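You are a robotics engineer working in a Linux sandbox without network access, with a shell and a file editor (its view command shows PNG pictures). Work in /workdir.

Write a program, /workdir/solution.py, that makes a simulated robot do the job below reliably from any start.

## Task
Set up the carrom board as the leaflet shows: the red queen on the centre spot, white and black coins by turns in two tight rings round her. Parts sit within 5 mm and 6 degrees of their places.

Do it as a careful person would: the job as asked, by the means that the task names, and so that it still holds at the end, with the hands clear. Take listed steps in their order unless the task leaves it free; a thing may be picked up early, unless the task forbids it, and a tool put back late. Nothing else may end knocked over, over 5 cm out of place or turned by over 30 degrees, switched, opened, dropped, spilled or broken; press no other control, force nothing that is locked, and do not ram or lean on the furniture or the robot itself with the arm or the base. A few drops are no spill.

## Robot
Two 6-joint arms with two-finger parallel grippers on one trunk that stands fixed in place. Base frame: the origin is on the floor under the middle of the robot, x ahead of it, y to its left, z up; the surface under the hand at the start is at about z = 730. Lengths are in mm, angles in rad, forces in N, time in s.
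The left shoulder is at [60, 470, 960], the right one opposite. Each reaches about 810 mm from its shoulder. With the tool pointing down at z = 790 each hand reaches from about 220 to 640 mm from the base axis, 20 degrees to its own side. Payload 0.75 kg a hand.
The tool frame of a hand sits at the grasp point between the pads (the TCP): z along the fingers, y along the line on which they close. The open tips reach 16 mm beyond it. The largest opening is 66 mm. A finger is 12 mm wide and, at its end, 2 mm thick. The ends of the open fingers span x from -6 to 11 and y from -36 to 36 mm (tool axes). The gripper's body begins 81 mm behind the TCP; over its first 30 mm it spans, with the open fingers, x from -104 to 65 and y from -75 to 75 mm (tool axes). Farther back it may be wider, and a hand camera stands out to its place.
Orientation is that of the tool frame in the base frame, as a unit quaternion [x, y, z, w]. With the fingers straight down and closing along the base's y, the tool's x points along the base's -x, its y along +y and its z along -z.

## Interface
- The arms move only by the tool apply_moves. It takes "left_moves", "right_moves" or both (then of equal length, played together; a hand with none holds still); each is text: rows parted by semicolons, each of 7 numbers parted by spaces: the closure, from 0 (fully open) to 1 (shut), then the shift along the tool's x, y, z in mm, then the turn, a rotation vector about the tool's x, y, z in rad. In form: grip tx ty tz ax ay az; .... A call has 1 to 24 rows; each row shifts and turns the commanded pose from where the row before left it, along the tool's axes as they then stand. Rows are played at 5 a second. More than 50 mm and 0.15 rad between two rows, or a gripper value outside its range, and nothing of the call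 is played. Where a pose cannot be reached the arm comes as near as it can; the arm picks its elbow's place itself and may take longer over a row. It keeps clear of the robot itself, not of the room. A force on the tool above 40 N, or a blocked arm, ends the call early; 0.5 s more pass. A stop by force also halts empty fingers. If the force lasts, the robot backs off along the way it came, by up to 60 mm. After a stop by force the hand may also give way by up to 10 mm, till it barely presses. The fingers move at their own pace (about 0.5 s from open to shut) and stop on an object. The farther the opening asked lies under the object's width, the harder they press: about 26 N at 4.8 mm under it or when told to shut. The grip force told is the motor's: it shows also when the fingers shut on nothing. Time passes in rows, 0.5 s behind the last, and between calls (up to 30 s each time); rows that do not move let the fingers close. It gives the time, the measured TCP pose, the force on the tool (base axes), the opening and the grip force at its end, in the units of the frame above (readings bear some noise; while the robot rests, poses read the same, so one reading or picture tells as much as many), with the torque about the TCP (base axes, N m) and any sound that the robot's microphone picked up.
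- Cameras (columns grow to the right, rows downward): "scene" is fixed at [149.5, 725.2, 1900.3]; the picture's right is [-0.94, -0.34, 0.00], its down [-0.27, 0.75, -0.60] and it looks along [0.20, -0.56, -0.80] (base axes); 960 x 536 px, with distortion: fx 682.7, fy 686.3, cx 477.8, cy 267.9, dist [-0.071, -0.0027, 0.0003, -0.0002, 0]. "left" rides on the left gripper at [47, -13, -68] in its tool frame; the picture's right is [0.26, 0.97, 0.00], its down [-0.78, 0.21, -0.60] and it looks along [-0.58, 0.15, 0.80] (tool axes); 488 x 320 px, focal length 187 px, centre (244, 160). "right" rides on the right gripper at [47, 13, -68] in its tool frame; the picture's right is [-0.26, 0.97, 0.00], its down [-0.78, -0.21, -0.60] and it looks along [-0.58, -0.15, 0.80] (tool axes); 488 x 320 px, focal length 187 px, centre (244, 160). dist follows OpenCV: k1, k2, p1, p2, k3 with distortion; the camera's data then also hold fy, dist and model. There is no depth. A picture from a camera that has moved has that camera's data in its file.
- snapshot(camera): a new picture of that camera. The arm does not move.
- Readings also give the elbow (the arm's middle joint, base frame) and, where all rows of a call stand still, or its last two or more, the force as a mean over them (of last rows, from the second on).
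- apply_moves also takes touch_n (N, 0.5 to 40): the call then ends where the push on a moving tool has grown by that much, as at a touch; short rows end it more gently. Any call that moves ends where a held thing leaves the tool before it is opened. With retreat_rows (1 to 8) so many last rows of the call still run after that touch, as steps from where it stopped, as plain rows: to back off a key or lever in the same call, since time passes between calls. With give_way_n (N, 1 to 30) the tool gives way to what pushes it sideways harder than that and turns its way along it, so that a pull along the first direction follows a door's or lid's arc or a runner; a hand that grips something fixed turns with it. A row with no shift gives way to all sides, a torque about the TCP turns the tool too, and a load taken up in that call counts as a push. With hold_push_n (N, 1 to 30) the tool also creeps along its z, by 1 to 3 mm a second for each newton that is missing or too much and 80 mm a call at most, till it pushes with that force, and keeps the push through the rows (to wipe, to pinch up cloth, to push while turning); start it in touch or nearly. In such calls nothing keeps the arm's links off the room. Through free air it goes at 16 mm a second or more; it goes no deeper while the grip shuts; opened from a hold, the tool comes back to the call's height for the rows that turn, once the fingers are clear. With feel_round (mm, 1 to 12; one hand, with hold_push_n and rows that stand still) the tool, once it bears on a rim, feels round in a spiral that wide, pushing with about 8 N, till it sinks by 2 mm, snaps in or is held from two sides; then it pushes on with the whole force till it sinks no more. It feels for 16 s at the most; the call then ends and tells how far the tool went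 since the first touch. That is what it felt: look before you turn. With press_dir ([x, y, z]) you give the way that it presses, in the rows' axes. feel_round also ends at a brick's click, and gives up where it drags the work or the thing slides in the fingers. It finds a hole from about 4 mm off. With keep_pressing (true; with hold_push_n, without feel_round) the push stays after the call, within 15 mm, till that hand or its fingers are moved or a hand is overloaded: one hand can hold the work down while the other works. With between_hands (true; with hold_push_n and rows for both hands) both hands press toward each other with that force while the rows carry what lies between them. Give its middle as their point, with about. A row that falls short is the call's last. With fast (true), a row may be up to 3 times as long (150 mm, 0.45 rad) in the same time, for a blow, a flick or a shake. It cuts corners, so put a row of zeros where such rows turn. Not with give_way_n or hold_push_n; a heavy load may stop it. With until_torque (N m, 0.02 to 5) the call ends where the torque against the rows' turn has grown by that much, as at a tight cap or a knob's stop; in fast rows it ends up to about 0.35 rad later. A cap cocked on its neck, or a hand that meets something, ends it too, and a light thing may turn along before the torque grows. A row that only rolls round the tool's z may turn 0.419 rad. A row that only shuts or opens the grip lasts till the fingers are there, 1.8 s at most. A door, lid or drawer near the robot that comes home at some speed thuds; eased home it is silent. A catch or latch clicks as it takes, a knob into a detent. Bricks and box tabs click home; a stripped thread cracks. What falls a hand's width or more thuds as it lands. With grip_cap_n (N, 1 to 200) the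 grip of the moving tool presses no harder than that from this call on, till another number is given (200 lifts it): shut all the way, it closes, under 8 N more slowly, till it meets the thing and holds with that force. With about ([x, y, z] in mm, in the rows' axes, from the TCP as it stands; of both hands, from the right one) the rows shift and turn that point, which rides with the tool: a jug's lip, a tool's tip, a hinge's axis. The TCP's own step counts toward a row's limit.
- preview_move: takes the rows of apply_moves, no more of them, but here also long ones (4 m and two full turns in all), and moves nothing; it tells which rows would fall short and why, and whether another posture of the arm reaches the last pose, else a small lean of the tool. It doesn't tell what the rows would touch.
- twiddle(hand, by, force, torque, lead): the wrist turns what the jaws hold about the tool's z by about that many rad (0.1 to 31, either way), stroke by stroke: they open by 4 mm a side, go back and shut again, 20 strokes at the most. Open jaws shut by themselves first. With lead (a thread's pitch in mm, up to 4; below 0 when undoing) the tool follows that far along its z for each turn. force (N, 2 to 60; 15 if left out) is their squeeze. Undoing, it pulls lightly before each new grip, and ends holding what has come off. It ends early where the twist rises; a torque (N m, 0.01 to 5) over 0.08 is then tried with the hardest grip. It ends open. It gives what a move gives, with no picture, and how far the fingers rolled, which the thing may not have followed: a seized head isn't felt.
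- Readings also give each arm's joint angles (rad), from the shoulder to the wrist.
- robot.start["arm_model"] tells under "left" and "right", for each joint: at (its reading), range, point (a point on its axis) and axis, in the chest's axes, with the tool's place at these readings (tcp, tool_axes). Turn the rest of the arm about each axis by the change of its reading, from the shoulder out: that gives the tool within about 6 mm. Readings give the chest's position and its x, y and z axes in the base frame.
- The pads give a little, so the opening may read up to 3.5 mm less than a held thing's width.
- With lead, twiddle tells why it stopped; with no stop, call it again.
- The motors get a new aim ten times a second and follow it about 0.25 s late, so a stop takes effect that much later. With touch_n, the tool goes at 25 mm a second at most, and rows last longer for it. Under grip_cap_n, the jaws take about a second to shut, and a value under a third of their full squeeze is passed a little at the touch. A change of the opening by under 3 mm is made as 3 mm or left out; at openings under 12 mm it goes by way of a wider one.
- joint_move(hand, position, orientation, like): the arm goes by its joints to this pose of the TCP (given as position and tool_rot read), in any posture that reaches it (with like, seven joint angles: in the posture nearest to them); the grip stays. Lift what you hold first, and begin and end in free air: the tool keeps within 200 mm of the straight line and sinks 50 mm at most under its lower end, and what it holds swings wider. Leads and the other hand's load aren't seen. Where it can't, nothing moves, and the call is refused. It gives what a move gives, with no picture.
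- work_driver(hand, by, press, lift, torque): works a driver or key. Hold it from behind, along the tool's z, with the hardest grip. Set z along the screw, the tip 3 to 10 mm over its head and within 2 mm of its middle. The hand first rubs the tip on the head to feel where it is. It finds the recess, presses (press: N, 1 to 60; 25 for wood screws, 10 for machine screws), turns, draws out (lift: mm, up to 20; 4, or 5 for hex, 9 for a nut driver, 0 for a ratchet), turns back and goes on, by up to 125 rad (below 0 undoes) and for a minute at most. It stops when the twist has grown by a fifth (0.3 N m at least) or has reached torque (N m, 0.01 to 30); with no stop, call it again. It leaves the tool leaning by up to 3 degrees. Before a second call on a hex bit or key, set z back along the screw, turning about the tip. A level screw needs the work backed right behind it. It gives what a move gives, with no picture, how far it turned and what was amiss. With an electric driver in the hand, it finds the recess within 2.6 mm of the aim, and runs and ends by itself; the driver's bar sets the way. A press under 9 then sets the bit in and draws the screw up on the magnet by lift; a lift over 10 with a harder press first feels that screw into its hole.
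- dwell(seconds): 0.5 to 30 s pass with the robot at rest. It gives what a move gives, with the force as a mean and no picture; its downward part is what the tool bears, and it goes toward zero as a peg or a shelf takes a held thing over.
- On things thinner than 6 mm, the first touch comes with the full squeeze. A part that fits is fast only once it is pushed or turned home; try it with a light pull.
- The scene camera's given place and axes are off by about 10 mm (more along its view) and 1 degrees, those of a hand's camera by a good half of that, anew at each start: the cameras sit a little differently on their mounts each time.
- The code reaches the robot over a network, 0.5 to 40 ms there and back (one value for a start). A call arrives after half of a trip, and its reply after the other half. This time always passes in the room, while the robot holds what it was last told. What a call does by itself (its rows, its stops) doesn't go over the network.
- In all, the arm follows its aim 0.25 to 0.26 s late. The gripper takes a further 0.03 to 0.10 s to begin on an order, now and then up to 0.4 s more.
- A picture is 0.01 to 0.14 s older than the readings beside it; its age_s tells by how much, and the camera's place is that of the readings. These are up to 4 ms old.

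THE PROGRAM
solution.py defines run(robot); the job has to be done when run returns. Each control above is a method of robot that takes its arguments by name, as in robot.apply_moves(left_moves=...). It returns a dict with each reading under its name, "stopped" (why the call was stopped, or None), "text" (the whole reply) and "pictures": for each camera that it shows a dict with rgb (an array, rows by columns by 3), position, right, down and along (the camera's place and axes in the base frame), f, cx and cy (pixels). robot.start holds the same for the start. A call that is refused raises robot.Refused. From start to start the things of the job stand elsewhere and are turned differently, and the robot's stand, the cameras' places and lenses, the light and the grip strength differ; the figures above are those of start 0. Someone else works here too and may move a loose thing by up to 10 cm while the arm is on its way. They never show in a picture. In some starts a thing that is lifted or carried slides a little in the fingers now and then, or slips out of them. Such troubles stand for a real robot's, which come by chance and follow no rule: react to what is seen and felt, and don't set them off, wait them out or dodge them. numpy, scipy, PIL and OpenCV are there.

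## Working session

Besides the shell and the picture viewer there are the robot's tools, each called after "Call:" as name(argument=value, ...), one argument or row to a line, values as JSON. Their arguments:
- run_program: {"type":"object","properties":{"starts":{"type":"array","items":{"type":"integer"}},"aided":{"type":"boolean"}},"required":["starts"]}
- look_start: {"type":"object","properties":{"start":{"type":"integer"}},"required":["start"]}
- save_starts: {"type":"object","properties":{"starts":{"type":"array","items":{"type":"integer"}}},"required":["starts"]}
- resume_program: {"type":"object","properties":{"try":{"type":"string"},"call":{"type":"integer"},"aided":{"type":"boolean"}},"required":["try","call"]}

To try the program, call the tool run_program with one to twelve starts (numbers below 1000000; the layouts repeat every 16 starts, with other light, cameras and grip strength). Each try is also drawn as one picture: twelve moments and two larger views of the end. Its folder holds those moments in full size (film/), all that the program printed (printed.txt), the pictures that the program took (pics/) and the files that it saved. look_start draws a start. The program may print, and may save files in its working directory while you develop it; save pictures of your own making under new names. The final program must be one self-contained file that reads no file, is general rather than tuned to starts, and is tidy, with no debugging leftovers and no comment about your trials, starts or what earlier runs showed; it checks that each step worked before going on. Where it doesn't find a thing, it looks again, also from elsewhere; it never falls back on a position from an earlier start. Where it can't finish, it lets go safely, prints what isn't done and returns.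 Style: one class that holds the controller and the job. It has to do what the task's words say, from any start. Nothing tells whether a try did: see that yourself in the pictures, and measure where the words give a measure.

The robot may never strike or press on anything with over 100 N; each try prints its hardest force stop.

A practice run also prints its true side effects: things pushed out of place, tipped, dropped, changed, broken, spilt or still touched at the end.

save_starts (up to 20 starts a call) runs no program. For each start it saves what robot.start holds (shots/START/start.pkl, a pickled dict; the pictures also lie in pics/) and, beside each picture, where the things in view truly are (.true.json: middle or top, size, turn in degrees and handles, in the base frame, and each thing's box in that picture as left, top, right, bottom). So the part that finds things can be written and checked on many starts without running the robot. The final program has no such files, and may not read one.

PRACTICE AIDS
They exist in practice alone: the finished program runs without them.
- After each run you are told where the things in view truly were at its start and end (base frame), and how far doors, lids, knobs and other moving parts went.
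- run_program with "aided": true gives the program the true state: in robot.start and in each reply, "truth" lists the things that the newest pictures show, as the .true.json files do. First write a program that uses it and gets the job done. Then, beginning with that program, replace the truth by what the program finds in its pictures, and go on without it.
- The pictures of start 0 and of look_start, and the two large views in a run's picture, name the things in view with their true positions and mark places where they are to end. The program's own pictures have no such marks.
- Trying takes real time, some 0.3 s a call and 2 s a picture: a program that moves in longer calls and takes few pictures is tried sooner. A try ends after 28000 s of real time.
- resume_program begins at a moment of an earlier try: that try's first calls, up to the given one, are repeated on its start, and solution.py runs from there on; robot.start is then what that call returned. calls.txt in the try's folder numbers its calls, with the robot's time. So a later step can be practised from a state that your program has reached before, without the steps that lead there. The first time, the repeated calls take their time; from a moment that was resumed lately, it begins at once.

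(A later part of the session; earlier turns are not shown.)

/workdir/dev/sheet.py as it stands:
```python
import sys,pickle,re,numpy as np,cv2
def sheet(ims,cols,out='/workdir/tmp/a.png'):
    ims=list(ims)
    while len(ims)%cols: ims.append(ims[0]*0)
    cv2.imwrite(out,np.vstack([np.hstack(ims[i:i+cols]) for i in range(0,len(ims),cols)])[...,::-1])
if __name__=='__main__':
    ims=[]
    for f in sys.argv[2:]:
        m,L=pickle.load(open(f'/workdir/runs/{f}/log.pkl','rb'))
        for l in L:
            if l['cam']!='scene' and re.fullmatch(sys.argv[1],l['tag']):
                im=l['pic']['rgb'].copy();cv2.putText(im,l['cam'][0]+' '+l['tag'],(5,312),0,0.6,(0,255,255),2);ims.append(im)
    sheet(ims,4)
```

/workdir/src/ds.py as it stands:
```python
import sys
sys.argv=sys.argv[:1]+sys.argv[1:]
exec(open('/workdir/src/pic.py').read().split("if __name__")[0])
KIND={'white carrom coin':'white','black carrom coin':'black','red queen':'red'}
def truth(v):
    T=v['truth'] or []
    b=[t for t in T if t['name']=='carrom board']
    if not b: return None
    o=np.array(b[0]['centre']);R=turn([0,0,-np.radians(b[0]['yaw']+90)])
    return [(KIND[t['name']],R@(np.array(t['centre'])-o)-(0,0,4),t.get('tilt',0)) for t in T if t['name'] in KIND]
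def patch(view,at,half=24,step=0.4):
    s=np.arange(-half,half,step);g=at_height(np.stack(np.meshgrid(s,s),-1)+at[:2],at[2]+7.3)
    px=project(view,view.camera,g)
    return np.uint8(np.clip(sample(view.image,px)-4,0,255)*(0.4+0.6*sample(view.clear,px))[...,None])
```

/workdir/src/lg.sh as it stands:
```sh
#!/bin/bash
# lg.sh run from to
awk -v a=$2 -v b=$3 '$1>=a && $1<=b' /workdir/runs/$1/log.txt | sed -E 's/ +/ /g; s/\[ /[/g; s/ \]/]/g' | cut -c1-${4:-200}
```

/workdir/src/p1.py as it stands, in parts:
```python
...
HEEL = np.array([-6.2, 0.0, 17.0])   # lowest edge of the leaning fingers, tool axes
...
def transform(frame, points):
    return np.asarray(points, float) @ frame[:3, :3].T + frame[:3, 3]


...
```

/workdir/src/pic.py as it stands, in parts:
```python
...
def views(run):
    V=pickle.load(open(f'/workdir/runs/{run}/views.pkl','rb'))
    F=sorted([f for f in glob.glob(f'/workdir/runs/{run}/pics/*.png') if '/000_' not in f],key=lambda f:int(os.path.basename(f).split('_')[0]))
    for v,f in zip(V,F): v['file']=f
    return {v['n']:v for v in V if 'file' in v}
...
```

```bash
cd /workdir/src; cat > t15.py <<'EOF'
exec(open('ds.py').read())
for run in sys.argv[1:]:
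    V=views(run);last=None;out=[]
    for k in sorted(V):
        b=[t for t in V[k]['truth'] or [] if t['name']=='carrom board']
        if b:
            c=(*b[0]['centre'][:2],b[0]['yaw'])
            if c!=last: out.append('%d %s%s z%.1f %s'%(k,V[k]['phase'],V[k]['hand'][0],transform(V[k]['tool'],HEEL)[2],[int(x) for x in c]))
            last=c
    print(run,' | '.join(out))
EOF
python3 t15.py 018_start6 018_start4 018_start0 018_start8; ./lg.sh 018_start6 100 150 150
```

```text
018_start6 4 r z161.6 [590, -82, -90] | 88 layr z-1.4 [592, -79, -90] | 117 layr z-1.6 [593, -79, -90] | 119 layr z-2.0 [593, -78, -90] | 231 layr z-2.8 [594, -78, -90]
018_start4 4 r z162.2 [538, -97, -90] | 315 layr z-1.8 [539, -96, -90] | 533 layr z-2.0 [540, -95, -90]
018_start0 4 r z150.2 [539, -110, -90] | 84 layr z-0.2 [540, -110, -90] | 163 layr z-0.5 [540, -109, -90]
018_start8 4 r z158.2 [588, -147, -90] | 205 layr z-0.6 [588, -146, -90] | 241 layr z9.5 [589, -146, -90]
100 drive r 19 goal [-3.5 -408.7 16.6] err [1.9 0.6 0.9] dq [-696 -211 680 165 -383 -336] lag [-3 -5 -13 -1 3 5]
101 look 0 heel [-1.6 -408.1 17.5] [25.9 18.] corr [0. 0. 0.]
101 coin [6.3 -399.9 -9.7] rel [10.7 3.9 -27.1] sup 0.72
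102 drive r 2 goal [-3.2 -404.4 1.3] err [0.9 -0.4 -0.] dq [9 33 0 0 -24 0] lag [3 -7 -5 -5 -2 7]
103 look 0 heel [-2.3 -404.8 1.3] [25.9 17.6] corr [0. 0. 0.]
103 coin [6.5 -400.6 -10.5] rel [9.8 -0. -11.9] sup 0.71
104 drive r 3 goal [0.8 -403.3 -11.5] err [-0.2 -0.2 1.8] dq [8 28 0 0 -45 0] lag [4 -3 -5 -5 -8 7]
105 look 0 heel [0.6 -403.6 -9.7] [25.8 18.] corr [0. 0. 0.]
105 coin [7. -399.9 -10.4] rel [7.4 0.6 -0.7] sup 0.74
106 opening r 0.0 28.4 33.4
107 drive r 8 goal [-2.2 -406.6 12.3] err [-0.7 1.6 -2.] dq [-11 -48 0 0 67 0] lag [-5 -47 -2 6 3 -5]
107 LAY [46.2 26.7 0.]
109 drive r 24 goal [10.2 -24.4 10.] err [-0.6 -0.1 -1.1] dq [657 409 -814 -128 316 290] lag [3 -5 -21 -5 9 4]
110 look 1 heel [8.4 -26. 8.8] [55.1 19.3] corr [-1.2 -1.5 -0.1]
111 drive r 3 goal [14.2 -18.7 0.] err [2.5 1.8 0.3] dq [7 20 0 0 -63 0] lag [1 -15 4 1 -7 0]
112 opening r 44.0 43.6 0.0
113 drive r 3 goal [3.6 -35.7 1.5] err [-1.5 0.1 -0.8] dq [-18 -13 0 0 117 0] lag [-4 -54 2 -1 -1 2]
114 look 1 heel [1.6 -35.6 0.3] [55. 16.5] corr [-0.5 -0. -0.4]
114 coin [19.9 -10.9 -0.2] rel [30.7 -0.8 -0.5] sup 0.79
115 drive r 1 goal [1.6 -35.6 0.] err [0.3 -0.1 -0.3] dq [0 1 0 0 -1 0] lag [-1 -9 -1 -1 -4 2]
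116 drive r 8 goal [23.5 -5.5 0.] err [-0.4 -0.2 -0.4] dq [28 18 0 0 -189 0] lag [2 -7 -1 -1 -5 2]
117 look 1 heel [22.1 -6. -1.6] [54.8 24.8] corr [-1.1 -0.3 -1.3]
117 coin [36. 13.8 -0.3] rel [24.2 0. 1.3] sup 0.73
118 drive r 4 goal [29.8 3.3 0.] err [-0.8 -1.5 -1.6] dq [8 6 0 0 -66 0] lag [3 -9 -1 1 -12 -2]
119 look 1 heel [27.7 2. -2.] [54.4 27.4] corr [-1.3 0.2 -0.5]
119 coin [41.5 21.3 -0.3] rel [23.7 0. 1.7] sup 0.64
120 drive r 4 goal [31.5 6.1 0.] err [0.3 1. -1.3] dq [3 1 0 0 -29 0] lag [3 -14 4 -8 -7 7]
121 look 1 heel [30.7 6.9 -2.2] [54.5 28.9] corr [-1.1 -0.2 -0.9]
121 coin [43.7 26. -0.2] rel [23. 0.5 2.] sup 0.54
122 drive r 3 goal [33.2 7.6 -1.] err [-0.1 -1.8 -1.1] dq [-1 0 0 0 -13 0] lag [-3 -20 2 3 -11 -4]
123 look 1 heel [32.2 5.9 -2.4] [54.1 29.1] corr [-0.9 0.1 -0.4]
123 coin [44.5 26.3 -0.2] rel [23.7 2. 2.2] sup 0.52
124 drive r 2 goal [33.9 6.3 -1.6] err [1.5 0.8 -0.3] dq [-1 0 0 0 -8 0] lag [-1 -20 -3 -8 5 5]
125 look 1 heel [34.2 7.1 -2.7] [54. 30.1] corr [-1.2 0. -0.8]
125 coin [46.4 27.5 -0.2] rel [23.6 2.1 2.5] sup 0.55
126 drive r 8 goal [19.5 -13.1 27.3] err [-0.1 -1.9 -4.3] dq [-21 -69 0 0 191 0] lag [-3 -61 0 1 -3 0]
127 drive r 6 goal [-13.8 -20.8 90.] err [0.4 1. 1.1] dq [26 -183 116 -33 138 43] lag [2 -54 3 -4 0 4]
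128 look 1 heel [-13.4 -20.4 91.5] [55.7 19.] corr [0.1 -0.5 0.4]
128 seen w28.3,52.0,-0(0.8) b46.0,27.3,-0(0.6)
128 STATE w2.8 b0.7 - - - - - - - - - - - - - - - - - | loose bbbbbbbbrwwwwwwww
128 DRAG white [28.3 52. -0.1] [30.8 53.3 0.]
129 drive r 13 goal [15. 37.7 29.9] err [0.2 -0.2 -1.2] dq [47 190 -106 28 -297 154] lag [-3 -6 -18 -1 7 -2]
130 look 1 heel [15.4 36.5 28.5] [47.3 30.8] corr [0.1 -1. -0.2]
130 coin [28.3 51.6 -0.] rel [19.9 0.8 -28.5] sup 0.67
131 drive r 5 goal [22.5 45.4 16.] err [-1.3 0.4 -1.9] dq [8 32 0 0 -93 0] lag [1 -11 -4 6 -14 -4]
132 look 1 heel [20.9 45.3 13.7] [47.1 33.5] corr [-0.3 -0.4 -0.4]
133 drive r 2 goal [24.2 47.2 12.] err [-1. 0.1 -1.5] dq [0 7 0 0 -28 0] lag [1 -12 -3 6 -11 -4]
134 look 1 heel [23.2 47.5 11.5] [47. 34.5] corr [0. 0.2 0.9]
135 drive r 2 goal [24.5 47.6 5.] err [0.2 0.9 1.2] dq [0 12 0 0 -20 0] lag [-2 -7 -3 2 -4 -2]
136 look 1 heel [24.4 48.3 5.9] [46.8 35.1] corr [-0.3 -0.2 -0.4]
137 drive r 5 goal [26.7 49.9 5.1] err [-0.3 -0.6 -0.7] dq [1 4 0 0 -20 0] lag [-1 -7 -3 2 -8 -2]
138 look 1 heel [26.3 49.3 4.8] [46.7 35.8] corr [-0.1 0.1 0.4]
139 drive r 1 goal [26.9 50. 5.4] err [0.2 0.4 -0.1] dq [0 0 0 0 -5 0] lag [2 -13 -3 -3 -5 0]
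140 look 1 heel [26.9 50.3 5.3] [46.6 36.3] corr [-0.2 -0.1 0.1]
141 drive r 1 goal [26.9 50.3 5.3] err [0.1 0.1 -0.1] dq [0 0 0 0 0 0] lag [0 -12 -8 0 0 0]
142 drive r 8 goal [27. 50.4 35.2] err [1.3 1. 5.2] dq [-2 -52 0 0 56 0] lag [-4 -48 -13 5 10 -4]
143 drive r 4 goal [-13.8 -20.8 90.] err [0.2 -1.1 -1.4] dq [-56 -186 99 -29 411 -156] lag [-3 -50 -9 2 10 -8]
144 look 1 heel [-14. -22. 88.7] [55.3 18.8] corr [-0.3 -0.1 0.1]
144 seen w29.5,52.7,-0(0.7) b46.3,27.6,-0(0.5)
144 STATE w1.5 b0.9 - - - - - - - - - - - - - - - - - | loose bbbbbbbbrwwwwwwww
144 PICK right black [-49.3 -349.9 -9.] [40.7 18.9] t 160.3 97
145 drive r 19 goal [-61. -360. 21.] err [0.5 0.6 2.] dq [-613 -396 1032 311 -573 -665] lag [1 -2 -1 7 -8 -3]
146 look 0 heel [-60.5 -359.3 23.] [40.2 20.4] corr [0. 0. 0.]
146 coin [-52.9 -351.1 -9.9] rel [11.1 1.4 -32.9] sup 0.75
147 drive r 3 goal [-60.8 -357.9 1.1] err [1.7 -0.2 2.2] dq [3 63 -29 0 0 0] lag [1 -1 -14 4 -1 -5]
148 look 0 heel [-59.1 -358.2 3.3] [40.1 19.2] corr [0. 0. 0.]
148 coin [-52.4 -351.4 -9.8] rel [9.5 0.8 -13.1] sup 0.77
149 drive r 3 goal [-57.1 -355.5 -10.8] err [1.6 0.1 1.9] dq [6 45 -28 0 0 0] lag [0 -1 -15 6 3 -8]
150 look 0 heel [-55.5 -355.5 -8.9] [40.3 18.7] corr [0. 0. 0.]
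150 coin [-52. -351.6 -10.2] rel [5.2 0.7 -1.2] sup 0.79
```

View /workdir/runs/018_start6/film.png

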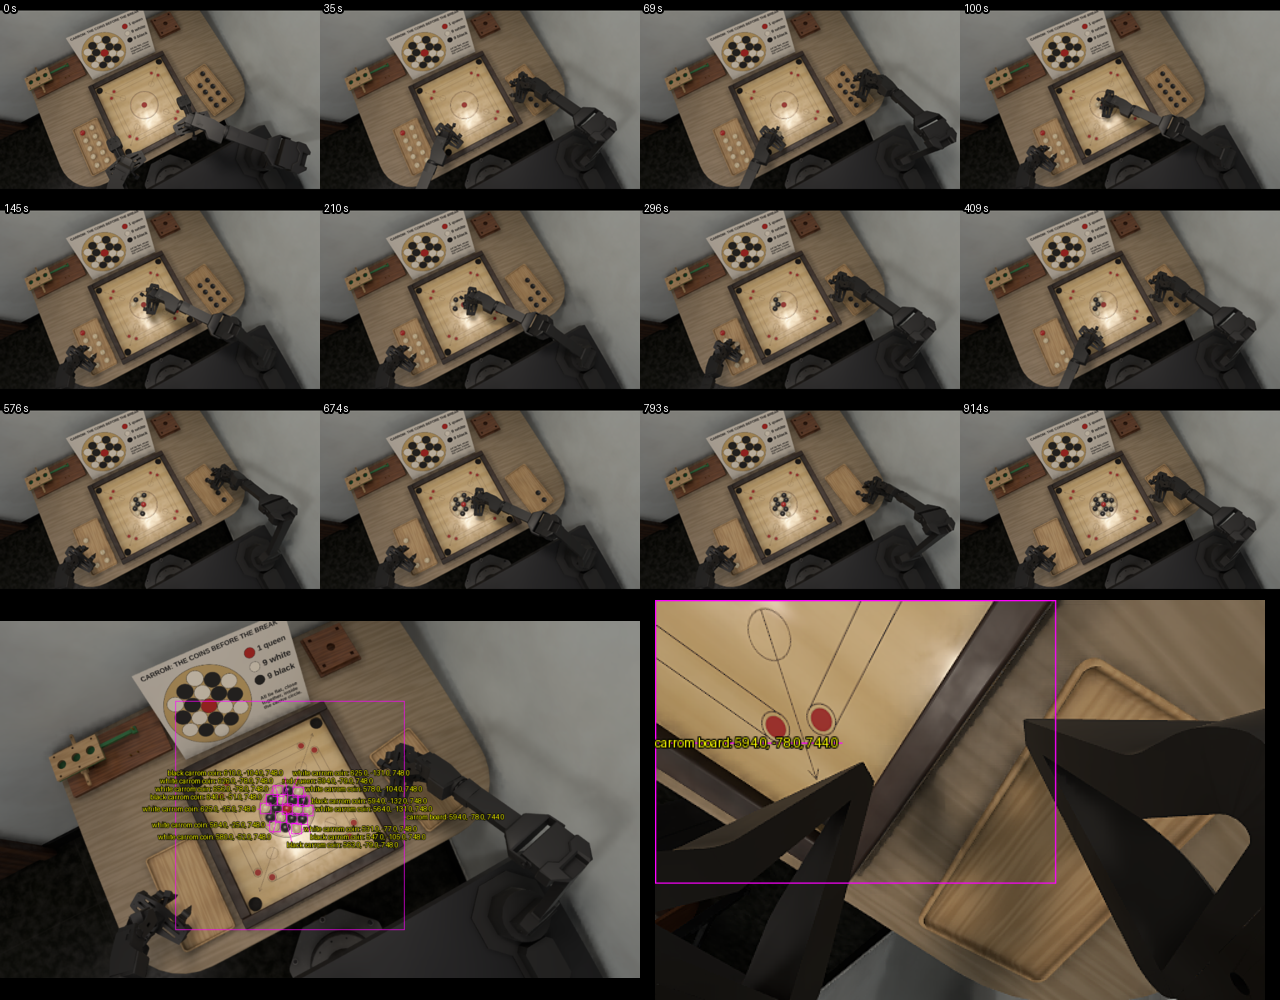

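```bash
cd /workdir; ls runs/018_start6 runs/018_start6/film; src/lg.sh 018_start4 104 116 150;  echo; src/lg.sh 018_start4 204 232 150
```

```text
runs/018_start6:
calls.txt
film
film.png
log.txt
pics
printed.txt
solution.py
views.pkl

runs/018_start6/film:
00_0s.png
01_35s.png
02_69s.png
03_100s.png
04_145s.png
05_210s.png
06_296s.png
07_409s.png
08_576s.png
09_674s.png
10_793s.png
11_914s.png
104 look 0 heel [-8.9 -412.6 -1.1] [30.8 19.2] corr [0. 0. 0.]
104 coin [0.1 -407.4 -12.5] rel [10.4 -0.1 -11.4] sup 0.65
105 drive r 3 goal [-5.4 -410.7 -13.5] err [1.4 -0.4 1.7] dq [5 42 -29 0 0 0] lag [2 -1 -15 0 7 -3]
106 look 0 heel [-4. -411.2 -11.8] [31. 19.] corr [0. 0. 0.]
106 coin [3.2 -406.1 -3.4] rel [8.7 0.6 8.3] sup 0.45
107 drive r 1 goal [-2. -409.3 -4.4] err [-0.6 0.5 -1.2] dq [5 -18 5 0 0 0] lag [2 -43 -3 -2 7 1]
108 look 0 heel [-2.6 -408.8 -5.6] [31.4 19.5] corr [0. 0. 0.]
108 coin [0. -407.3 -12.8] rel [3.1 -0.1 -7.2] sup 0.64
109 drive r 2 goal [-4.3 -409.9 -13.8] err [0.1 -0.1 2.5] dq [-3 21 -8 0 0 0] lag [-3 2 -18 -2 7 1]
110 look 0 heel [-4.2 -410. -11.3] [31.2 19.] corr [0. 0. 0.]
110 coin [3. -406.2 -3.] rel [8. -0.5 8.2] sup 0.45
111 drive r 1 goal [-2.2 -409.4 -4.] err [-0.7 0.5 -0.4] dq [2 -18 5 0 0 0] lag [1 -41 -4 2 3 1]
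112 look 0 heel [-2.9 -408.8 -4.4] [31.6 19.4] corr [0. 0. 0.]
112 coin [0.3 -405.3 -6.7] rel [4.6 1.3 -2.3] sup 0.36
113 opening r 0.0 0.0 25.5
113 RECOVER
114 drive r 8 goal [-2.3 -408.9 42.] err [1.4 -1.3 0.5] dq [0 -127 59 0 0 0] lag [-1 -45 6 12 -2 -15]
115 drive r 5 goal [-23.8 -421.7 110.] err [-1. 0.5 -0.2] dq [-40 -155 -36 -119 267 118] lag [-2 -39 -18 -9 7 11]
116 look 1 heel [-24.4 -420. 110.6] [31.6 19.1] corr [0.3 1.1 0.8]
116 seen b-58.4,-352.9,-15(0.8) b-49.6,-411.1,-15(0.7) b2.8,-407.8,-12(0.7) b-97.8,-421.0,-14(0.5) b-147.2,-429.2,-14(0.4) b-157.6,-369.3,-10(0.4) b-1

204 drive l 7 goal [-68.4 359.1 20.6] err [0.2 0.7 -0.2] dq [-16 217 -25 28 -279 226] lag [3 -5 0 11 -6 -13]
205 look 0 heel [-68.2 359.8 20.4] [-54.7 20.4] corr [0. 0. 0.]
205 coin [-61.1 345.8 -8.] rel [15.5 -2.3 -28.4] sup 0.87
206 drive l 3 goal [-67.1 354.5 3.] err [2.2 -0.9 1.6] dq [10 58 -35 0 0 0] lag [3 -3 -13 0 3 4]
207 look 0 heel [-64.9 353.5 4.6] [-55.6 19.8] corr [0. 0. 0.]
207 coin [-60.9 345.2 -6.7] rel [9.2 -1.5 -11.3] sup 0.88
208 drive l 2 goal [-64.4 350.3 -7.7] err [-0.2 -0.3 0.7] dq [6 40 -24 0 0 0] lag [2 -2 -14 2 2 3]
209 look 0 heel [-64.6 350. -7.] [-56. 19.] corr [0. 0. 0.]
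209 coin [-61.4 345.1 -7.5] rel [5.8 -0.1 -0.4] sup 0.87
210 opening l 0.0 28.6 32.8
211 drive l 8 goal [-66.1 353.2 13.8] err [-0.4 -1.4 0.4] dq [-5 -68 42 0 0 0] lag [-5 -41 2 7 -4 -8]
211 ASIDE left
212 STOP the left arm: stopped in row 9 (left hand): the held thing left the tool; the commanded po [-34.3 196.3 28.5]
212 RECOVER
215 drive l 9 goal [-45.4 218.7 110.] err [0.9 1.5 -0.5] dq [194 262 -589 -176 193 501] lag [6 -2 -20 -5 9 9]
216 look 1 heel [-46.2 219.2 109.] [-65.6 19.] corr [-1.6 -0.9 -0.5]
216 seen 
217 drive l 9 goal [-110. 350. 90.] err [0.4 -0.4 1.2] dq [-198 -299 586 177 -192 -503] lag [-3 -36 0 2 -4 1]
218 drive r 11 goal [-13.3 -21.1 90.] err [-1.9 -1.1 -8.4] dq [455 425 -734 -215 197 601] lag [2 -22 -6 -3 -6 -3]
219 look 1 heel [-15.4 -22.3 81.6] [59.3 17.9] corr [-0.2 -0. 0.]
219 seen b15.4,27.6,-0(0.7) w31.2,53.5,0(0.5) b0.8,53.4,-0(0.5) b47.6,28.3,-0(0.5)
219 STATE w0.4 b2.2 b0.8 b0.9 - - - - - - - - - - - - - - - | loose bbbbbbrwwwwwww
219 SEARCH white 8 [-34.3 196.3 0.]
220 drive r 10 goal [-70. -260. 90.] err [-3. 1.1 -4.9] dq [-450 -433 735 206 -213 -604] lag [-9 -48 -3 9 3 -15]
221 drive l 9 goal [-45.4 218.7 110.] err [1.7 0.7 -0.1] dq [201 305 -596 -185 198 511] lag [4 -7 -11 2 2 2]
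222 look 1 heel [-44.2 219.1 109.8] [-65.4 18.8] corr [-0.5 -0.3 -0.2]
222 seen 
223 drive l 2 goal [-69.4 223.2 110.] err [0.8 0.8 -0.1] dq [15 -65 115 30 -38 -79] lag [5 -42 -6 4 4 2]
224 look 1 heel [-69.1 223.8 109.9] [-69.5 19.1] corr [-0.5 -0.2 -0.]
224 seen w-110.9,345.6,-8(0.5)
225 drive l 11 goal [54.6 201.6 109.7] err [-1. 0.2 -1.1] dq [-75 443 -819 -93 336 271] lag [-2 4 -35 -5 16 9]
226 look 1 heel [55.6 203.4 109.4] [-55.2 19.6] corr [2. 1.5 0.7]
226 seen w30.5,52.5,-0(0.5) b0.9,53.9,-0(0.4) b14.9,27.2,-0(0.4)
227 drive l 14 goal [-70.2 352.8 110.] err [0.2 -1.1 0.5] dq [-171 -629 1128 192 -399 -544] lag [0 -41 1 -6 -4 7]
228 look 0 heel [-69.9 351.7 110.5] [-66.6 19.3] corr [0. 0. 0.]
228 seen w-53.9,404.4,-10(0.7) w-108.9,347.8,-12(0.5) w-105.3,406.1,-9(0.5)
229 drive r 12 goal [-70.1 37.1 110.] err [-0.4 -1.4 -9.] dq [588 370 -728 -206 239 583] lag [6 -22 -10 -13 1 7]
230 look 1 heel [-71.5 36.2 101.] [68.4 18.3] corr [-1. 0.5 -0.1]
230 seen b1.1,53.9,-0(0.7) w31.5,53.5,-0(0.6) b15.3,27.4,-0(0.4) b47.3,28.0,-0(0.3)
231 drive r 12 goal [-70. -260. 90.] err [-1.6 -1.7 -4.7] dq [-588 -392 725 199 -243 -586] lag [-3 -50 -2 8 1 -8]
232 drive l 5 goal [-180.9 225. 110.] err [1.3 1.8 -0.5] dq [374 -8 17 -6 -3 -9] lag [7 -3 -17 -1 5 5]
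```

```bash
cd /workdir; src/lg.sh 018_start4 232 300 150 | grep -E "seen|PICK|SEARCH|STATE|ASIDE|LAY"; src/lg.sh 018_start4 450 460 150;  src/lg.sh 018_start4 752 880 150 | grep -v -E "drive"; cat > src/tr.py <<'EOF'
exec(open('/workdir/src/ds.py').read())
V=views(sys.argv[1])
for n in sys.argv[2:]:
    k=min(V,key=lambda k:abs(k-int(n)));T=truth(V[k]) or []
    print(k,' '.join('%s%.0f,%.0f,%.0f%s'%(a[0],*b,'(t%d)'%t if t>3 else '') for a,b,t in T if np.hypot(*b[:2])>70))
EOF
python3 src/tr.py 018_start4 209 216 222 224 228 230 240 260
```

```text
233 seen w-162.8,354.5,-12(0.7) w-213.7,353.1,-9(0.6)
235 seen r-8.5,396.2,-6(0.5)
237 seen w-106.5,347.5,-12(0.8) w-160.5,353.4,-10(0.7) w-204.4,415.7,-9(0.7) w-211.6,354.2,-12(0.5) w-152.7,411.3,-10(0.5)
239 seen 
242 seen w-109.6,344.0,-14(0.7) w-53.7,402.2,-11(0.6) w-106.0,403.6,-12(0.5)
244 seen 
246 seen w-204.1,415.5,-13(0.7) w-151.3,411.6,-11(0.5) w-209.1,355.9,-8(0.3)
248 seen 
250 seen 
252 seen 
254 seen 
256 seen b-101.2,-369.3,-14(0.6) b9.5,-417.2,-15(0.5) b-142.9,-436.5,-15(0.5) b-154.6,-375.8,-14(0.5) b-201.8,-386.8,-14(0.5)
258 seen b5.4,-416.9,-14(0.5)
260 seen b-197.7,-387.2,-13(0.6) b-96.7,-370.1,-14(0.6) b-193.2,-446.7,-13(0.5) b-150.3,-376.0,-12(0.5)
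262 seen b-101.8,-364.6,-14(0.8) b-197.7,-441.5,-14(0.6) b-142.0,-432.0,-10(0.5) b-153.4,-373.3,-10(0.5) b8.1,-413.2,-12(0.4)
264 seen b5.6,-413.9,-10(0.6)
266 seen b-199.2,-383.2,-15(0.8) b-194.7,-442.6,-15(0.7) b-151.7,-372.5,-14(0.7) b-140.5,-433.7,-12(0.6)
266 SEARCH red 0 [-90. 350. 0.]
268 seen w-162.7,352.4,-12(0.8) w-106.0,404.8,-11(0.8) w-109.4,346.5,-11(0.8) w-154.7,410.3,-11(0.5) w-54.2,402.4,-8(0.3)
270 seen w-54.6,402.5,-8(0.8) w-107.1,405.2,-11(0.6) w-110.0,346.5,-11(0.5)
272 seen w-159.8,353.2,-12(0.9) w-106.3,347.3,-12(0.8) w-152.2,411.3,-10(0.8) w-204.7,416.0,-10(0.6) w-211.5,353.9,-12(0.5)
274 seen w-54.1,402.9,-10(0.6) w-108.9,345.5,-11(0.5) w-105.8,403.8,-12(0.5)
276 seen w-112.0,347.1,-11(0.6)
278 seen w-151.5,412.3,-11(0.6) w-203.6,417.3,-11(0.5) w-209.2,355.6,-9(0.5)
280 seen r-8.8,397.5,-7(0.6) w-58.9,402.2,-11(0.6)
280 PICK left white [-159.8 353.2 -12.] [-62. 18.9] t 336.1 196
288 ASIDE left
296 PICK right white [-134.5 90.8 0.1] [75.7 18.9] t 358.6 208
450 drive l 22 goal [-138. 103.3 10.] err [-1.5 -1.4 -1.] dq [634 248 -495 -189 251 385] lag [-1 -8 -10 -3 2 -3]
451 look 1 heel [-139.6 101.7 9.5] [-76.7 17.6] corr [-0.2 -0.2 0.4]
452 drive l 3 goal [-136.4 96.5 0.] err [-0.1 1.1 -0.9] dq [4 21 0 0 -51 0] lag [1 -9 0 2 -11 -6]
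453 opening l 44.0 44.5 0.0
454 drive l 8 goal [-138.6 106.1 35.4] err [-1.8 1.5 -3.4] dq [-13 -72 0 0 114 0] lag [-5 -54 -1 0 -4 0]
455 look 1 heel [-140.8 107.7 31.4] [-77.1 16.6] corr [-0.4 0. -0.5]
455 RECOVER
456 drive l 8 goal [-140.8 107.7 42.] err [0.8 -0.2 0.2] dq [-1 -20 0 0 17 0] lag [-3 -52 0 -2 -1 1]
457 drive l 10 goal [-110. 350. 90.] err [0.2 -1.7 1.2] dq [-459 -485 695 175 -155 -555] lag [-6 -39 4 2 1 -5]
458 drive r 13 goal [-146.4 83.3 110.] err [-0.2 -0.9 -0.1] dq [741 344 -642 -188 207 536] lag [6 -13 -21 -17 8 12]
459 look 1 heel [-147.9 83.2 109.9] [78.9 19.4] corr [-1.3 0.8 0.1]
459 seen w-29.6,52.7,-0(0.6) r-135.2,92.6,-0(0.5) b0.7,53.9,-0(0.4) w-14.7,26.3,-0(0.4)
460 drive r 5 goal [-13.4 -21.1 90.] err [0.4 -1.4 -2.3] dq [-287 95 -103 -33 2 67] lag [-2 -25 -2 -6 -11 1]
752 look 1 heel [-73. -70.5 1.3] [59.8 14.2] corr [0.7 -0.4 -0.2]
752 coin [-59.5 -47.3 -0.2] rel [26.8 0. -1.5] sup 0.60
755 look 1 heel [-62.5 -53.4 0.1] [60.2 17.6] corr [0.6 -0. 0.6]
755 coin [-49.6 -31.5 -0.1] rel [25.4 -0.4 -0.2] sup 0.65
757 look 1 heel [-61.1 -50. 0.] [60.3 18.4] corr [-0.2 0.3 0.4]
757 coin [-48.5 -28.1 -0.1] rel [25.4 -0.1 -0.1] sup 0.77
759 look 1 heel [-60.3 -49.1 0.] [60.5 18.6] corr [-0.3 0.2 0.]
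759 coin [-47.8 -27.1 0.] rel [25.3 -0. 0.] sup 0.70
761 look 1 heel [-60.3 -48.4 -0.8] [60.1 19.] corr [-0.4 0.1 -0.2]
761 coin [-47.6 -26.4 -0.] rel [25.3 -0.1 0.8] sup 0.73
764 look 1 heel [-12.3 -22.7 88.1] [59.4 18.5] corr [-0. -0.3 0.3]
764 seen w-61.7,0.6,0(0.9) r0.3,0.8,0(0.9) w-30.1,52.7,0(0.8) w30.3,0.3,-0(0.8) w-14.9,26.7,-0(0.8) w-14.3,-26.0,-0(0.7) w60.7,1.4,-0(0.7) w31.1,53.7,
764 STATE w0.5 b2.1 b0.5 b0.9 w1.7 w1.0 w0.5 w0.5 r0.9 b0.9 b0.7 b1.0 b0.9 w1.3 w0.6 w0.9 b1.7 - - | loose b
764 PICK right black [5.6 -413.9 -10.3] [90.4 18.9] t 941.7 559
766 look 0 heel [4.2 -430.2 20.6] [90.4 19.] corr [0. 0. 0.]
766 RECOVER
769 look 1 heel [-17.6 -441.6 113.4] [28.1 18.7] corr [0.3 1. 0.9]
769 seen b12.4,-418.9,-12(0.7)
771 look 1 heel [-14.3 -22.9 86.6] [59.2 18.4] corr [-0.5 -0.9 -1.1]
771 seen r0.4,0.6,0(0.9) w60.6,1.4,0(0.9) w-30.1,52.7,0(0.8) w30.3,0.3,0(0.8) w-14.8,26.7,-0(0.8) w-61.8,0.4,0(0.8) w-14.4,-26.1,-0(0.7) b45.3,-26.5,-
771 STATE w0.5 b1.8 b0.8 b0.9 w1.7 w1.0 w0.5 w0.6 r0.7 b0.9 b0.7 b1.1 b0.8 w1.1 w0.4 w0.7 b3.6 - - | loose b
771 DRAG black [-47.3 -30.1 0.] [-46.2 -26.7 0.]
773 look 1 heel [-56. -47. 31.] [64.4 17.] corr [0.7 -0.1 0.]
773 coin [-47.6 -26.5 -0.1] rel [22.2 1.4 -31.1] sup 0.66
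775 look 1 heel [-52.6 -34. 14.4] [65.1 18.6] corr [-0.7 -0.8 -0.9]
777 look 1 heel [-52.3 -33.5 10.] [65.1 18.6] corr [-0.5 0.2 -0.5]
779 look 1 heel [-50.6 -31.6 6.4] [65.1 19.] corr [-0.1 -0.2 -0.7]
781 look 1 heel [-49.2 -31.8 6.] [64.9 19.1] corr [0.4 0.1 0.1]
785 look 1 heel [-12.5 -21.4 88.3] [59.2 18.9] corr [-0.3 -0.2 -0.5]
785 seen w-30.2,52.7,0(1.0) r0.3,0.6,0(0.9) w-14.5,-26.1,-0(0.8) w-14.7,26.7,-0(0.8) w31.1,53.7,0(0.8) w-61.9,0.6,0(0.8) w60.6,1.3,-0(0.8) w30.3,0.3,-
785 STATE w0.5 b1.9 b0.8 b0.8 w1.7 w0.9 w0.5 w0.7 r0.7 b0.9 b0.6 b0.9 b0.7 w1.1 w0.7 w0.7 b2.0 - - | loose b
785 PICK right black [12.4 -418.9 -11.7] [89.9 18.9] t 969.4 575
787 look 0 heel [13. -435.3 19.9] [89.6 18.9] corr [0. 0. 0.]
787 coin [13.5 -420.5 -12.6] rel [14.7 -0.4 -32.5] sup 0.65
789 look 0 heel [12.5 -431.2 0.4] [89.7 18.7] corr [0. 0. 0.]
789 coin [13.2 -420.5 -12.3] rel [10.7 -0.6 -12.7] sup 0.43
791 look 0 heel [14.6 -428.2 -11.9] [89.5 18.3] corr [0. 0. 0.]
791 coin [14.1 -418.4 -4.3] rel [9.8 0.6 7.6] sup 0.42
793 look 0 heel [12.7 -423.9 -9.9] [90.4 18.3] corr [0. 0. 0.]
793 coin [13.9 -420.9 -12.7] rel [2.9 -1.3 -2.8] sup 0.44
795 look 0 heel [16.5 -426.7 -11.4] [89.8 17.8] corr [0. 0. 0.]
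795 coin [13.4 -421. -12.2] rel [5.7 3.1 -0.8] sup 0.68
796 opening r 0.0 28.6 32.5
797 LAY [-0. -53.3 0.]
799 look 1 heel [-16.6 -84.9 10.2] [60.3 17.6] corr [0.7 0.1 0.5]
801 opening r 44.0 43.7 0.0
803 look 1 heel [-26.6 -96.1 0.] [59.8 14.9] corr [-0.4 -0.2 -0.3]
803 coin [-11.8 -70.7 -0.2] rel [29.5 -0. -0.2] sup 0.63
806 look 1 heel [-15.6 -80. 0.1] [60.3 18.2] corr [0.2 0.4 0.4]
806 coin [-3.2 -57.9 -0.1] rel [25.4 0.2 -0.2] sup 0.64
808 look 1 heel [-14.4 -77. -0.8] [60.3 18.7] corr [0.1 -0.2 0.2]
808 coin [-2.1 -54.8 -0.] rel [25.4 0.3 0.7] sup 0.64
810 look 1 heel [-13.4 -75.7 -0.6] [60.4 19.] corr [0.2 -0.2 0.]
810 coin [-1. -53.4 0.] rel [25.5 0.2 0.6] sup 0.71
813 look 1 heel [-13.6 -21.7 88.1] [59.5 18.6] corr [0.2 -0.3 -0.1]
813 seen r0.3,0.8,0(0.9) w-30.2,52.7,0(0.9) w-61.9,0.7,0(0.9) w-15.0,26.7,-0(0.9) w30.3,0.3,0(0.8) w60.6,1.5,0(0.8) w31.0,53.5,-0(0.8) w-14.4,-26.0,-0
813 STATE w0.3 b2.1 b0.5 b0.9 w1.8 w0.8 w0.6 w0.4 r0.9 b1.0 b0.7 b1.2 b0.4 w1.2 w0.8 w1.1 b2.0 b0.2 - | loose 
813 SEARCH white 8 [-134. 89.2 0.]
815 look 1 heel [-140.4 67.3 109.9] [78.8 19.3] corr [-1.5 0.5 -0.8]
815 seen w-29.6,52.6,-0(0.7) w-14.4,26.7,-0(0.6) b0.7,53.4,-0(0.4) b-45.6,26.0,-0(0.4) b17.6,25.1,0(0.4) r0.5,0.0,-0(0.3)
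817 look 1 heel [-182.8 36. 110.5] [86.6 19.1] corr [-0.6 0.2 -0.7]
817 seen w-29.6,52.5,0(0.7) b-45.0,27.0,-0(0.4) w-61.2,0.2,-0(0.3) b-31.1,-0.2,-0(0.3)
819 look 1 heel [-70.5 35.8 110.2] [68.1 19.1] corr [-0.1 -0.4 -0.7]
819 seen w-30.0,52.6,0(0.8) w-61.6,0.2,-0(0.7) w31.4,53.5,-0(0.6) b0.9,53.7,-0(0.6) w60.8,1.5,-0(0.6) w-14.7,26.6,-0(0.6) b-45.8,26.6,-0(0.6) w30.4,0.
822 look 0 heel [-180.3 226. 109.5] [-88.2 19.] corr [0. 0. 0.]
822 seen w-18.2,205.1,-0(0.6)
822 PICK left white [-18.2 205.1 -0.] [-88.8 18.9] t 1010.8 601
824 look 1 heel [-19.9 219.8 27.8] [-89.1 18.8] corr [-0.3 -0.5 -0.]
824 coin [-20.8 203.3 -0.] rel [16.6 -1.1 -27.8] sup 0.97
826 look 1 heel [-20. 214.3 10.7] [-89. 18.6] corr [0.1 -0.4 0.5]
826 coin [-20.1 203.3 -0.] rel [11. -0.2 -10.7] sup 0.90
828 look 1 heel [-21. 209.7 -1.4] [-88.9 18.8] corr [0.2 0.2 0.3]
828 coin [-20.8 203. -0.1] rel [6.6 0.1 1.3] sup 0.83
829 opening l 0.0 28.6 32.9
830 ASIDE left
832 look 1 heel [-137.1 104.8 7.6] [-76.8 17.4] corr [0.7 -0.1 0.4]
834 opening l 44.0 43.6 0.1
836 look 1 heel [-138.4 104.1 35.3] [-77.4 17.7] corr [-0.4 0.1 -0.7]
836 coin [-136. 90.6 0.1] rel [13.7 -0.6 -35.2] sup 0.80
836 PICK right white [-136. 90.6 0.1] [75.7 18.9] t 1027.3 611
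839 look 1 heel [-141.2 76.3 29.3] [75.6 17.7] corr [0.2 0.3 0.4]
839 coin [-135.7 90.3 0.1] rel [15. -1.9 -29.2] sup 0.72
841 look 1 heel [-137.4 80.1 11.] [75.7 18.3] corr [-0.1 0. -0.3]
841 coin [-136.2 91.3 0.] rel [11.2 1.7 -11.] sup 0.55
843 look 1 heel [-139.1 84.3 -1.3] [75.9 18.7] corr [-0.5 0. -0.8]
843 coin [-135.4 90.1 -0.] rel [6.5 -2.1 1.3] sup 0.68
844 opening r 0.0 28.4 33.1
845 LAY [-30.8 -53.3 0.]
847 look 1 heel [-47.6 -83.7 10.9] [60.1 17.8] corr [1.2 -0.1 1.1]
849 opening r 44.0 44.5 0.2
851 look 1 heel [-54.9 -94.1 1.7] [59.7 15.6] corr [0.3 -0.2 0.1]
851 coin [-43. -69.9 0.1] rel [26.9 1.9 -1.6] sup 0.72
854 look 1 heel [-46.6 -78.6 1.3] [60.2 18.3] corr [0.4 -0.3 0.2]
854 coin [-33.4 -56. 0.2] rel [26.2 -0.3 -1.1] sup 0.70
856 look 1 heel [-43.5 -76.3 1.5] [60.2 19.1] corr [0.1 0.1 0.3]
856 coin [-32. -54.4 0.1] rel [24.7 0.9 -1.4] sup 0.83
858 look 1 heel [-42.1 -74.9 1.6] [60.1 19.6] corr [-0.2 0. -0.]
858 coin [-30.7 -52.7 0.1] rel [24.9 1.2 -1.5] sup 0.65
861 look 1 heel [-14.1 -22.9 87.7] [59.5 18.7] corr [-0. -0.6 0.4]
861 seen r0.3,0.8,0(0.9) w-30.2,52.8,0(0.9) w-14.9,26.7,-0(0.9) w30.3,0.4,-0(0.9) w-61.8,0.5,-0(0.8) w-14.4,-26.0,-0(0.7) w60.6,1.4,-0(0.6) w31.2,53.6
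861 STATE w0.4 b1.8 b0.5 b0.8 w1.7 w0.8 w0.7 w0.5 r0.8 b1.0 b0.7 b1.1 b0.5 w1.3 w0.6 w1.1 b4.1 b0.4 w0.5 | loose 
861 DRAG black [-48.2 -30.3 0.] [-46.2 -26.7 0.]
863 look 1 heel [-58.2 -46. 29.6] [64.6 17.4] corr [-0.4 0.1 -0.5]
863 coin [-48. -26.8 -0.1] rel [21.8 -1. -29.7] sup 0.61
865 look 1 heel [-51.2 -35.5 16.] [65. 19.2] corr [-0.5 0.2 -0.4]
867 look 1 heel [-50.3 -31.5 11.6] [64.8 19.6] corr [-0.4 -0. -0.6]
869 look 1 heel [-49.3 -30.6 6.8] [64.9 19.9] corr [0.1 -0.1 -0.1]
871 look 1 heel [-47.7 -31.2 6.2] [64.6 20.] corr [-0.4 0.1 -0.5]
875 look 1 heel [-14.4 -20.1 89.8] [59.4 18.9] corr [0.1 0.1 0.6]
875 seen w-30.2,52.7,0(0.9) r0.2,0.7,0(0.9) w60.6,1.3,-0(0.8) w-14.7,26.7,-0(0.8) w-14.4,-25.9,-0(0.8) w-61.9,0.6,0(0.8) w31.1,53.5,-0(0.8) w30.3,0.2,
875 STATE w0.3 b1.8 b0.4 b0.8 w1.7 w0.8 w0.6 w0.7 r0.7 b0.8 b0.7 b1.1 b0.6 w1.3 w0.7 w1.1 b2.3 b0.6 w0.6 | loose 
209 r-8,396,-8 w-214,351,-8 w-164,351,-8 w-111,345,-8 w-64,343,-8 w-208,412,-8 w-156,408,-8 w-108,402,-8 w-57,400,-8 b-193,-444,-8 b-140,-434,-8 b8,-415,-8
216 r-8,396,-8 w-214,351,-8 w-164,351,-8 w-111,345,-8 w-22,213,9(t45) w-208,412,-8 w-156,408,-8 w-108,402,-8 w-57,400,-8 b-193,-444,-8 b-140,-434,-8 b8,-415,-8
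222 r-8,396,-8 w-214,351,-8 w-164,351,-8 w-111,345,-8 w-22,213,9(t45) w-208,412,-8 w-156,408,-8 w-108,402,-8 w-57,400,-8 b-193,-444,-8 b-140,-434,-8 b8,-415,-8
224 r-8,396,-8 w-214,351,-8 w-164,351,-8 w-111,345,-8 w-22,213,9(t45) w-208,412,-8 w-156,408,-8 w-108,402,-8 w-57,400,-8 b-193,-444,-8 b-140,-434,-8 b8,-415,-8
228 r-8,396,-8 w-214,351,-8 w-164,351,-8 w-111,345,-8 w-22,213,9(t45) w-208,412,-8 w-156,408,-8 w-108,402,-8 w-57,400,-8 b-193,-444,-8 b-140,-434,-8 b8,-415,-8
230 r-8,396,-8 w-214,351,-8 w-164,351,-8 w-111,345,-8 w-22,213,9(t45) w-208,412,-8 w-156,408,-8 w-108,402,-8 w-57,400,-8 b-193,-444,-8 b-140,-434,-8 b8,-415,-8
239 r-8,396,-8 w-214,351,-8 w-164,351,-8 w-111,345,-8 w-22,213,9(t45) w-208,412,-8 w-156,408,-8 w-108,402,-8 w-57,400,-8 b-193,-444,-8 b-140,-434,-8 b8,-415,-8
260 r-8,396,-8 w-214,351,-8 w-164,351,-8 w-111,345,-8 w-22,213,9(t45) w-208,412,-8 w-156,408,-8 w-108,402,-8 w-57,400,-8 b-193,-444,-8 b-140,-434,-8 b8,-415,-8
```

```bash
cd /workdir/src; python3 pic.py 018_start4 f 216 222 224 226 228 233 268 270 274 276 280 455
```

```text
(no output)
```

View /workdir/tmp/a.png

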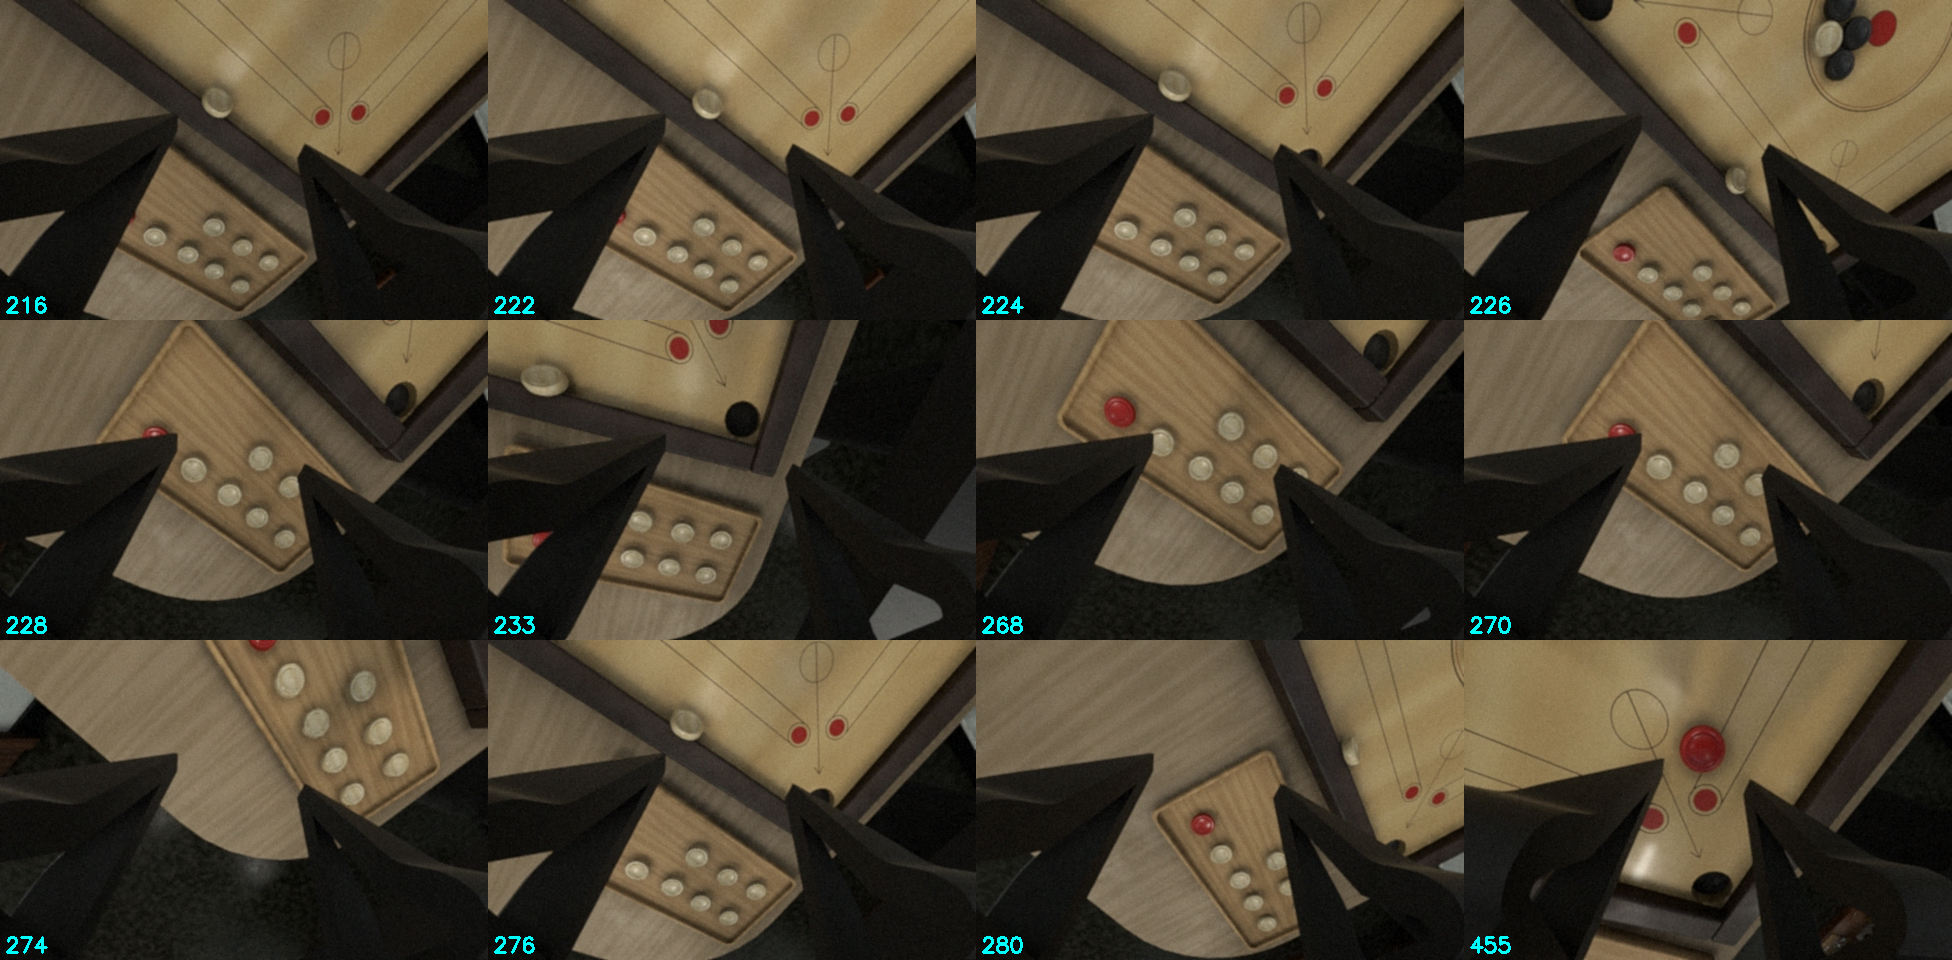

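```bash
cd /workdir/src; python3 t7.py 018_start0 018_start1 018_start3 018_start4 018_start6 018_start8
```

```text
600 [(('black', 'miss'), 17), (('black', 'ok'), 725), (('black', 'unk'), 510), (('red', 'false'), 2), (('red', 'miss'), 7), (('red', 'ok'), 172), (('white', 'false'), 5), (('white', 'miss'), 18), (('white', 'ok'), 1331)]
white 1022 [-0.16  0.48  0.03] [0.57 0.43 0.07] [0.74 1.34 1.65 2.26]
black 531 [-0.21  0.3  -0.06] [0.55 0.45 0.09] [0.66 1.24 1.56 1.72]
red 139 [-0.25  0.46  0.04] [0.58 0.43 0.07] [0.83 1.16 1.6  1.68]
```

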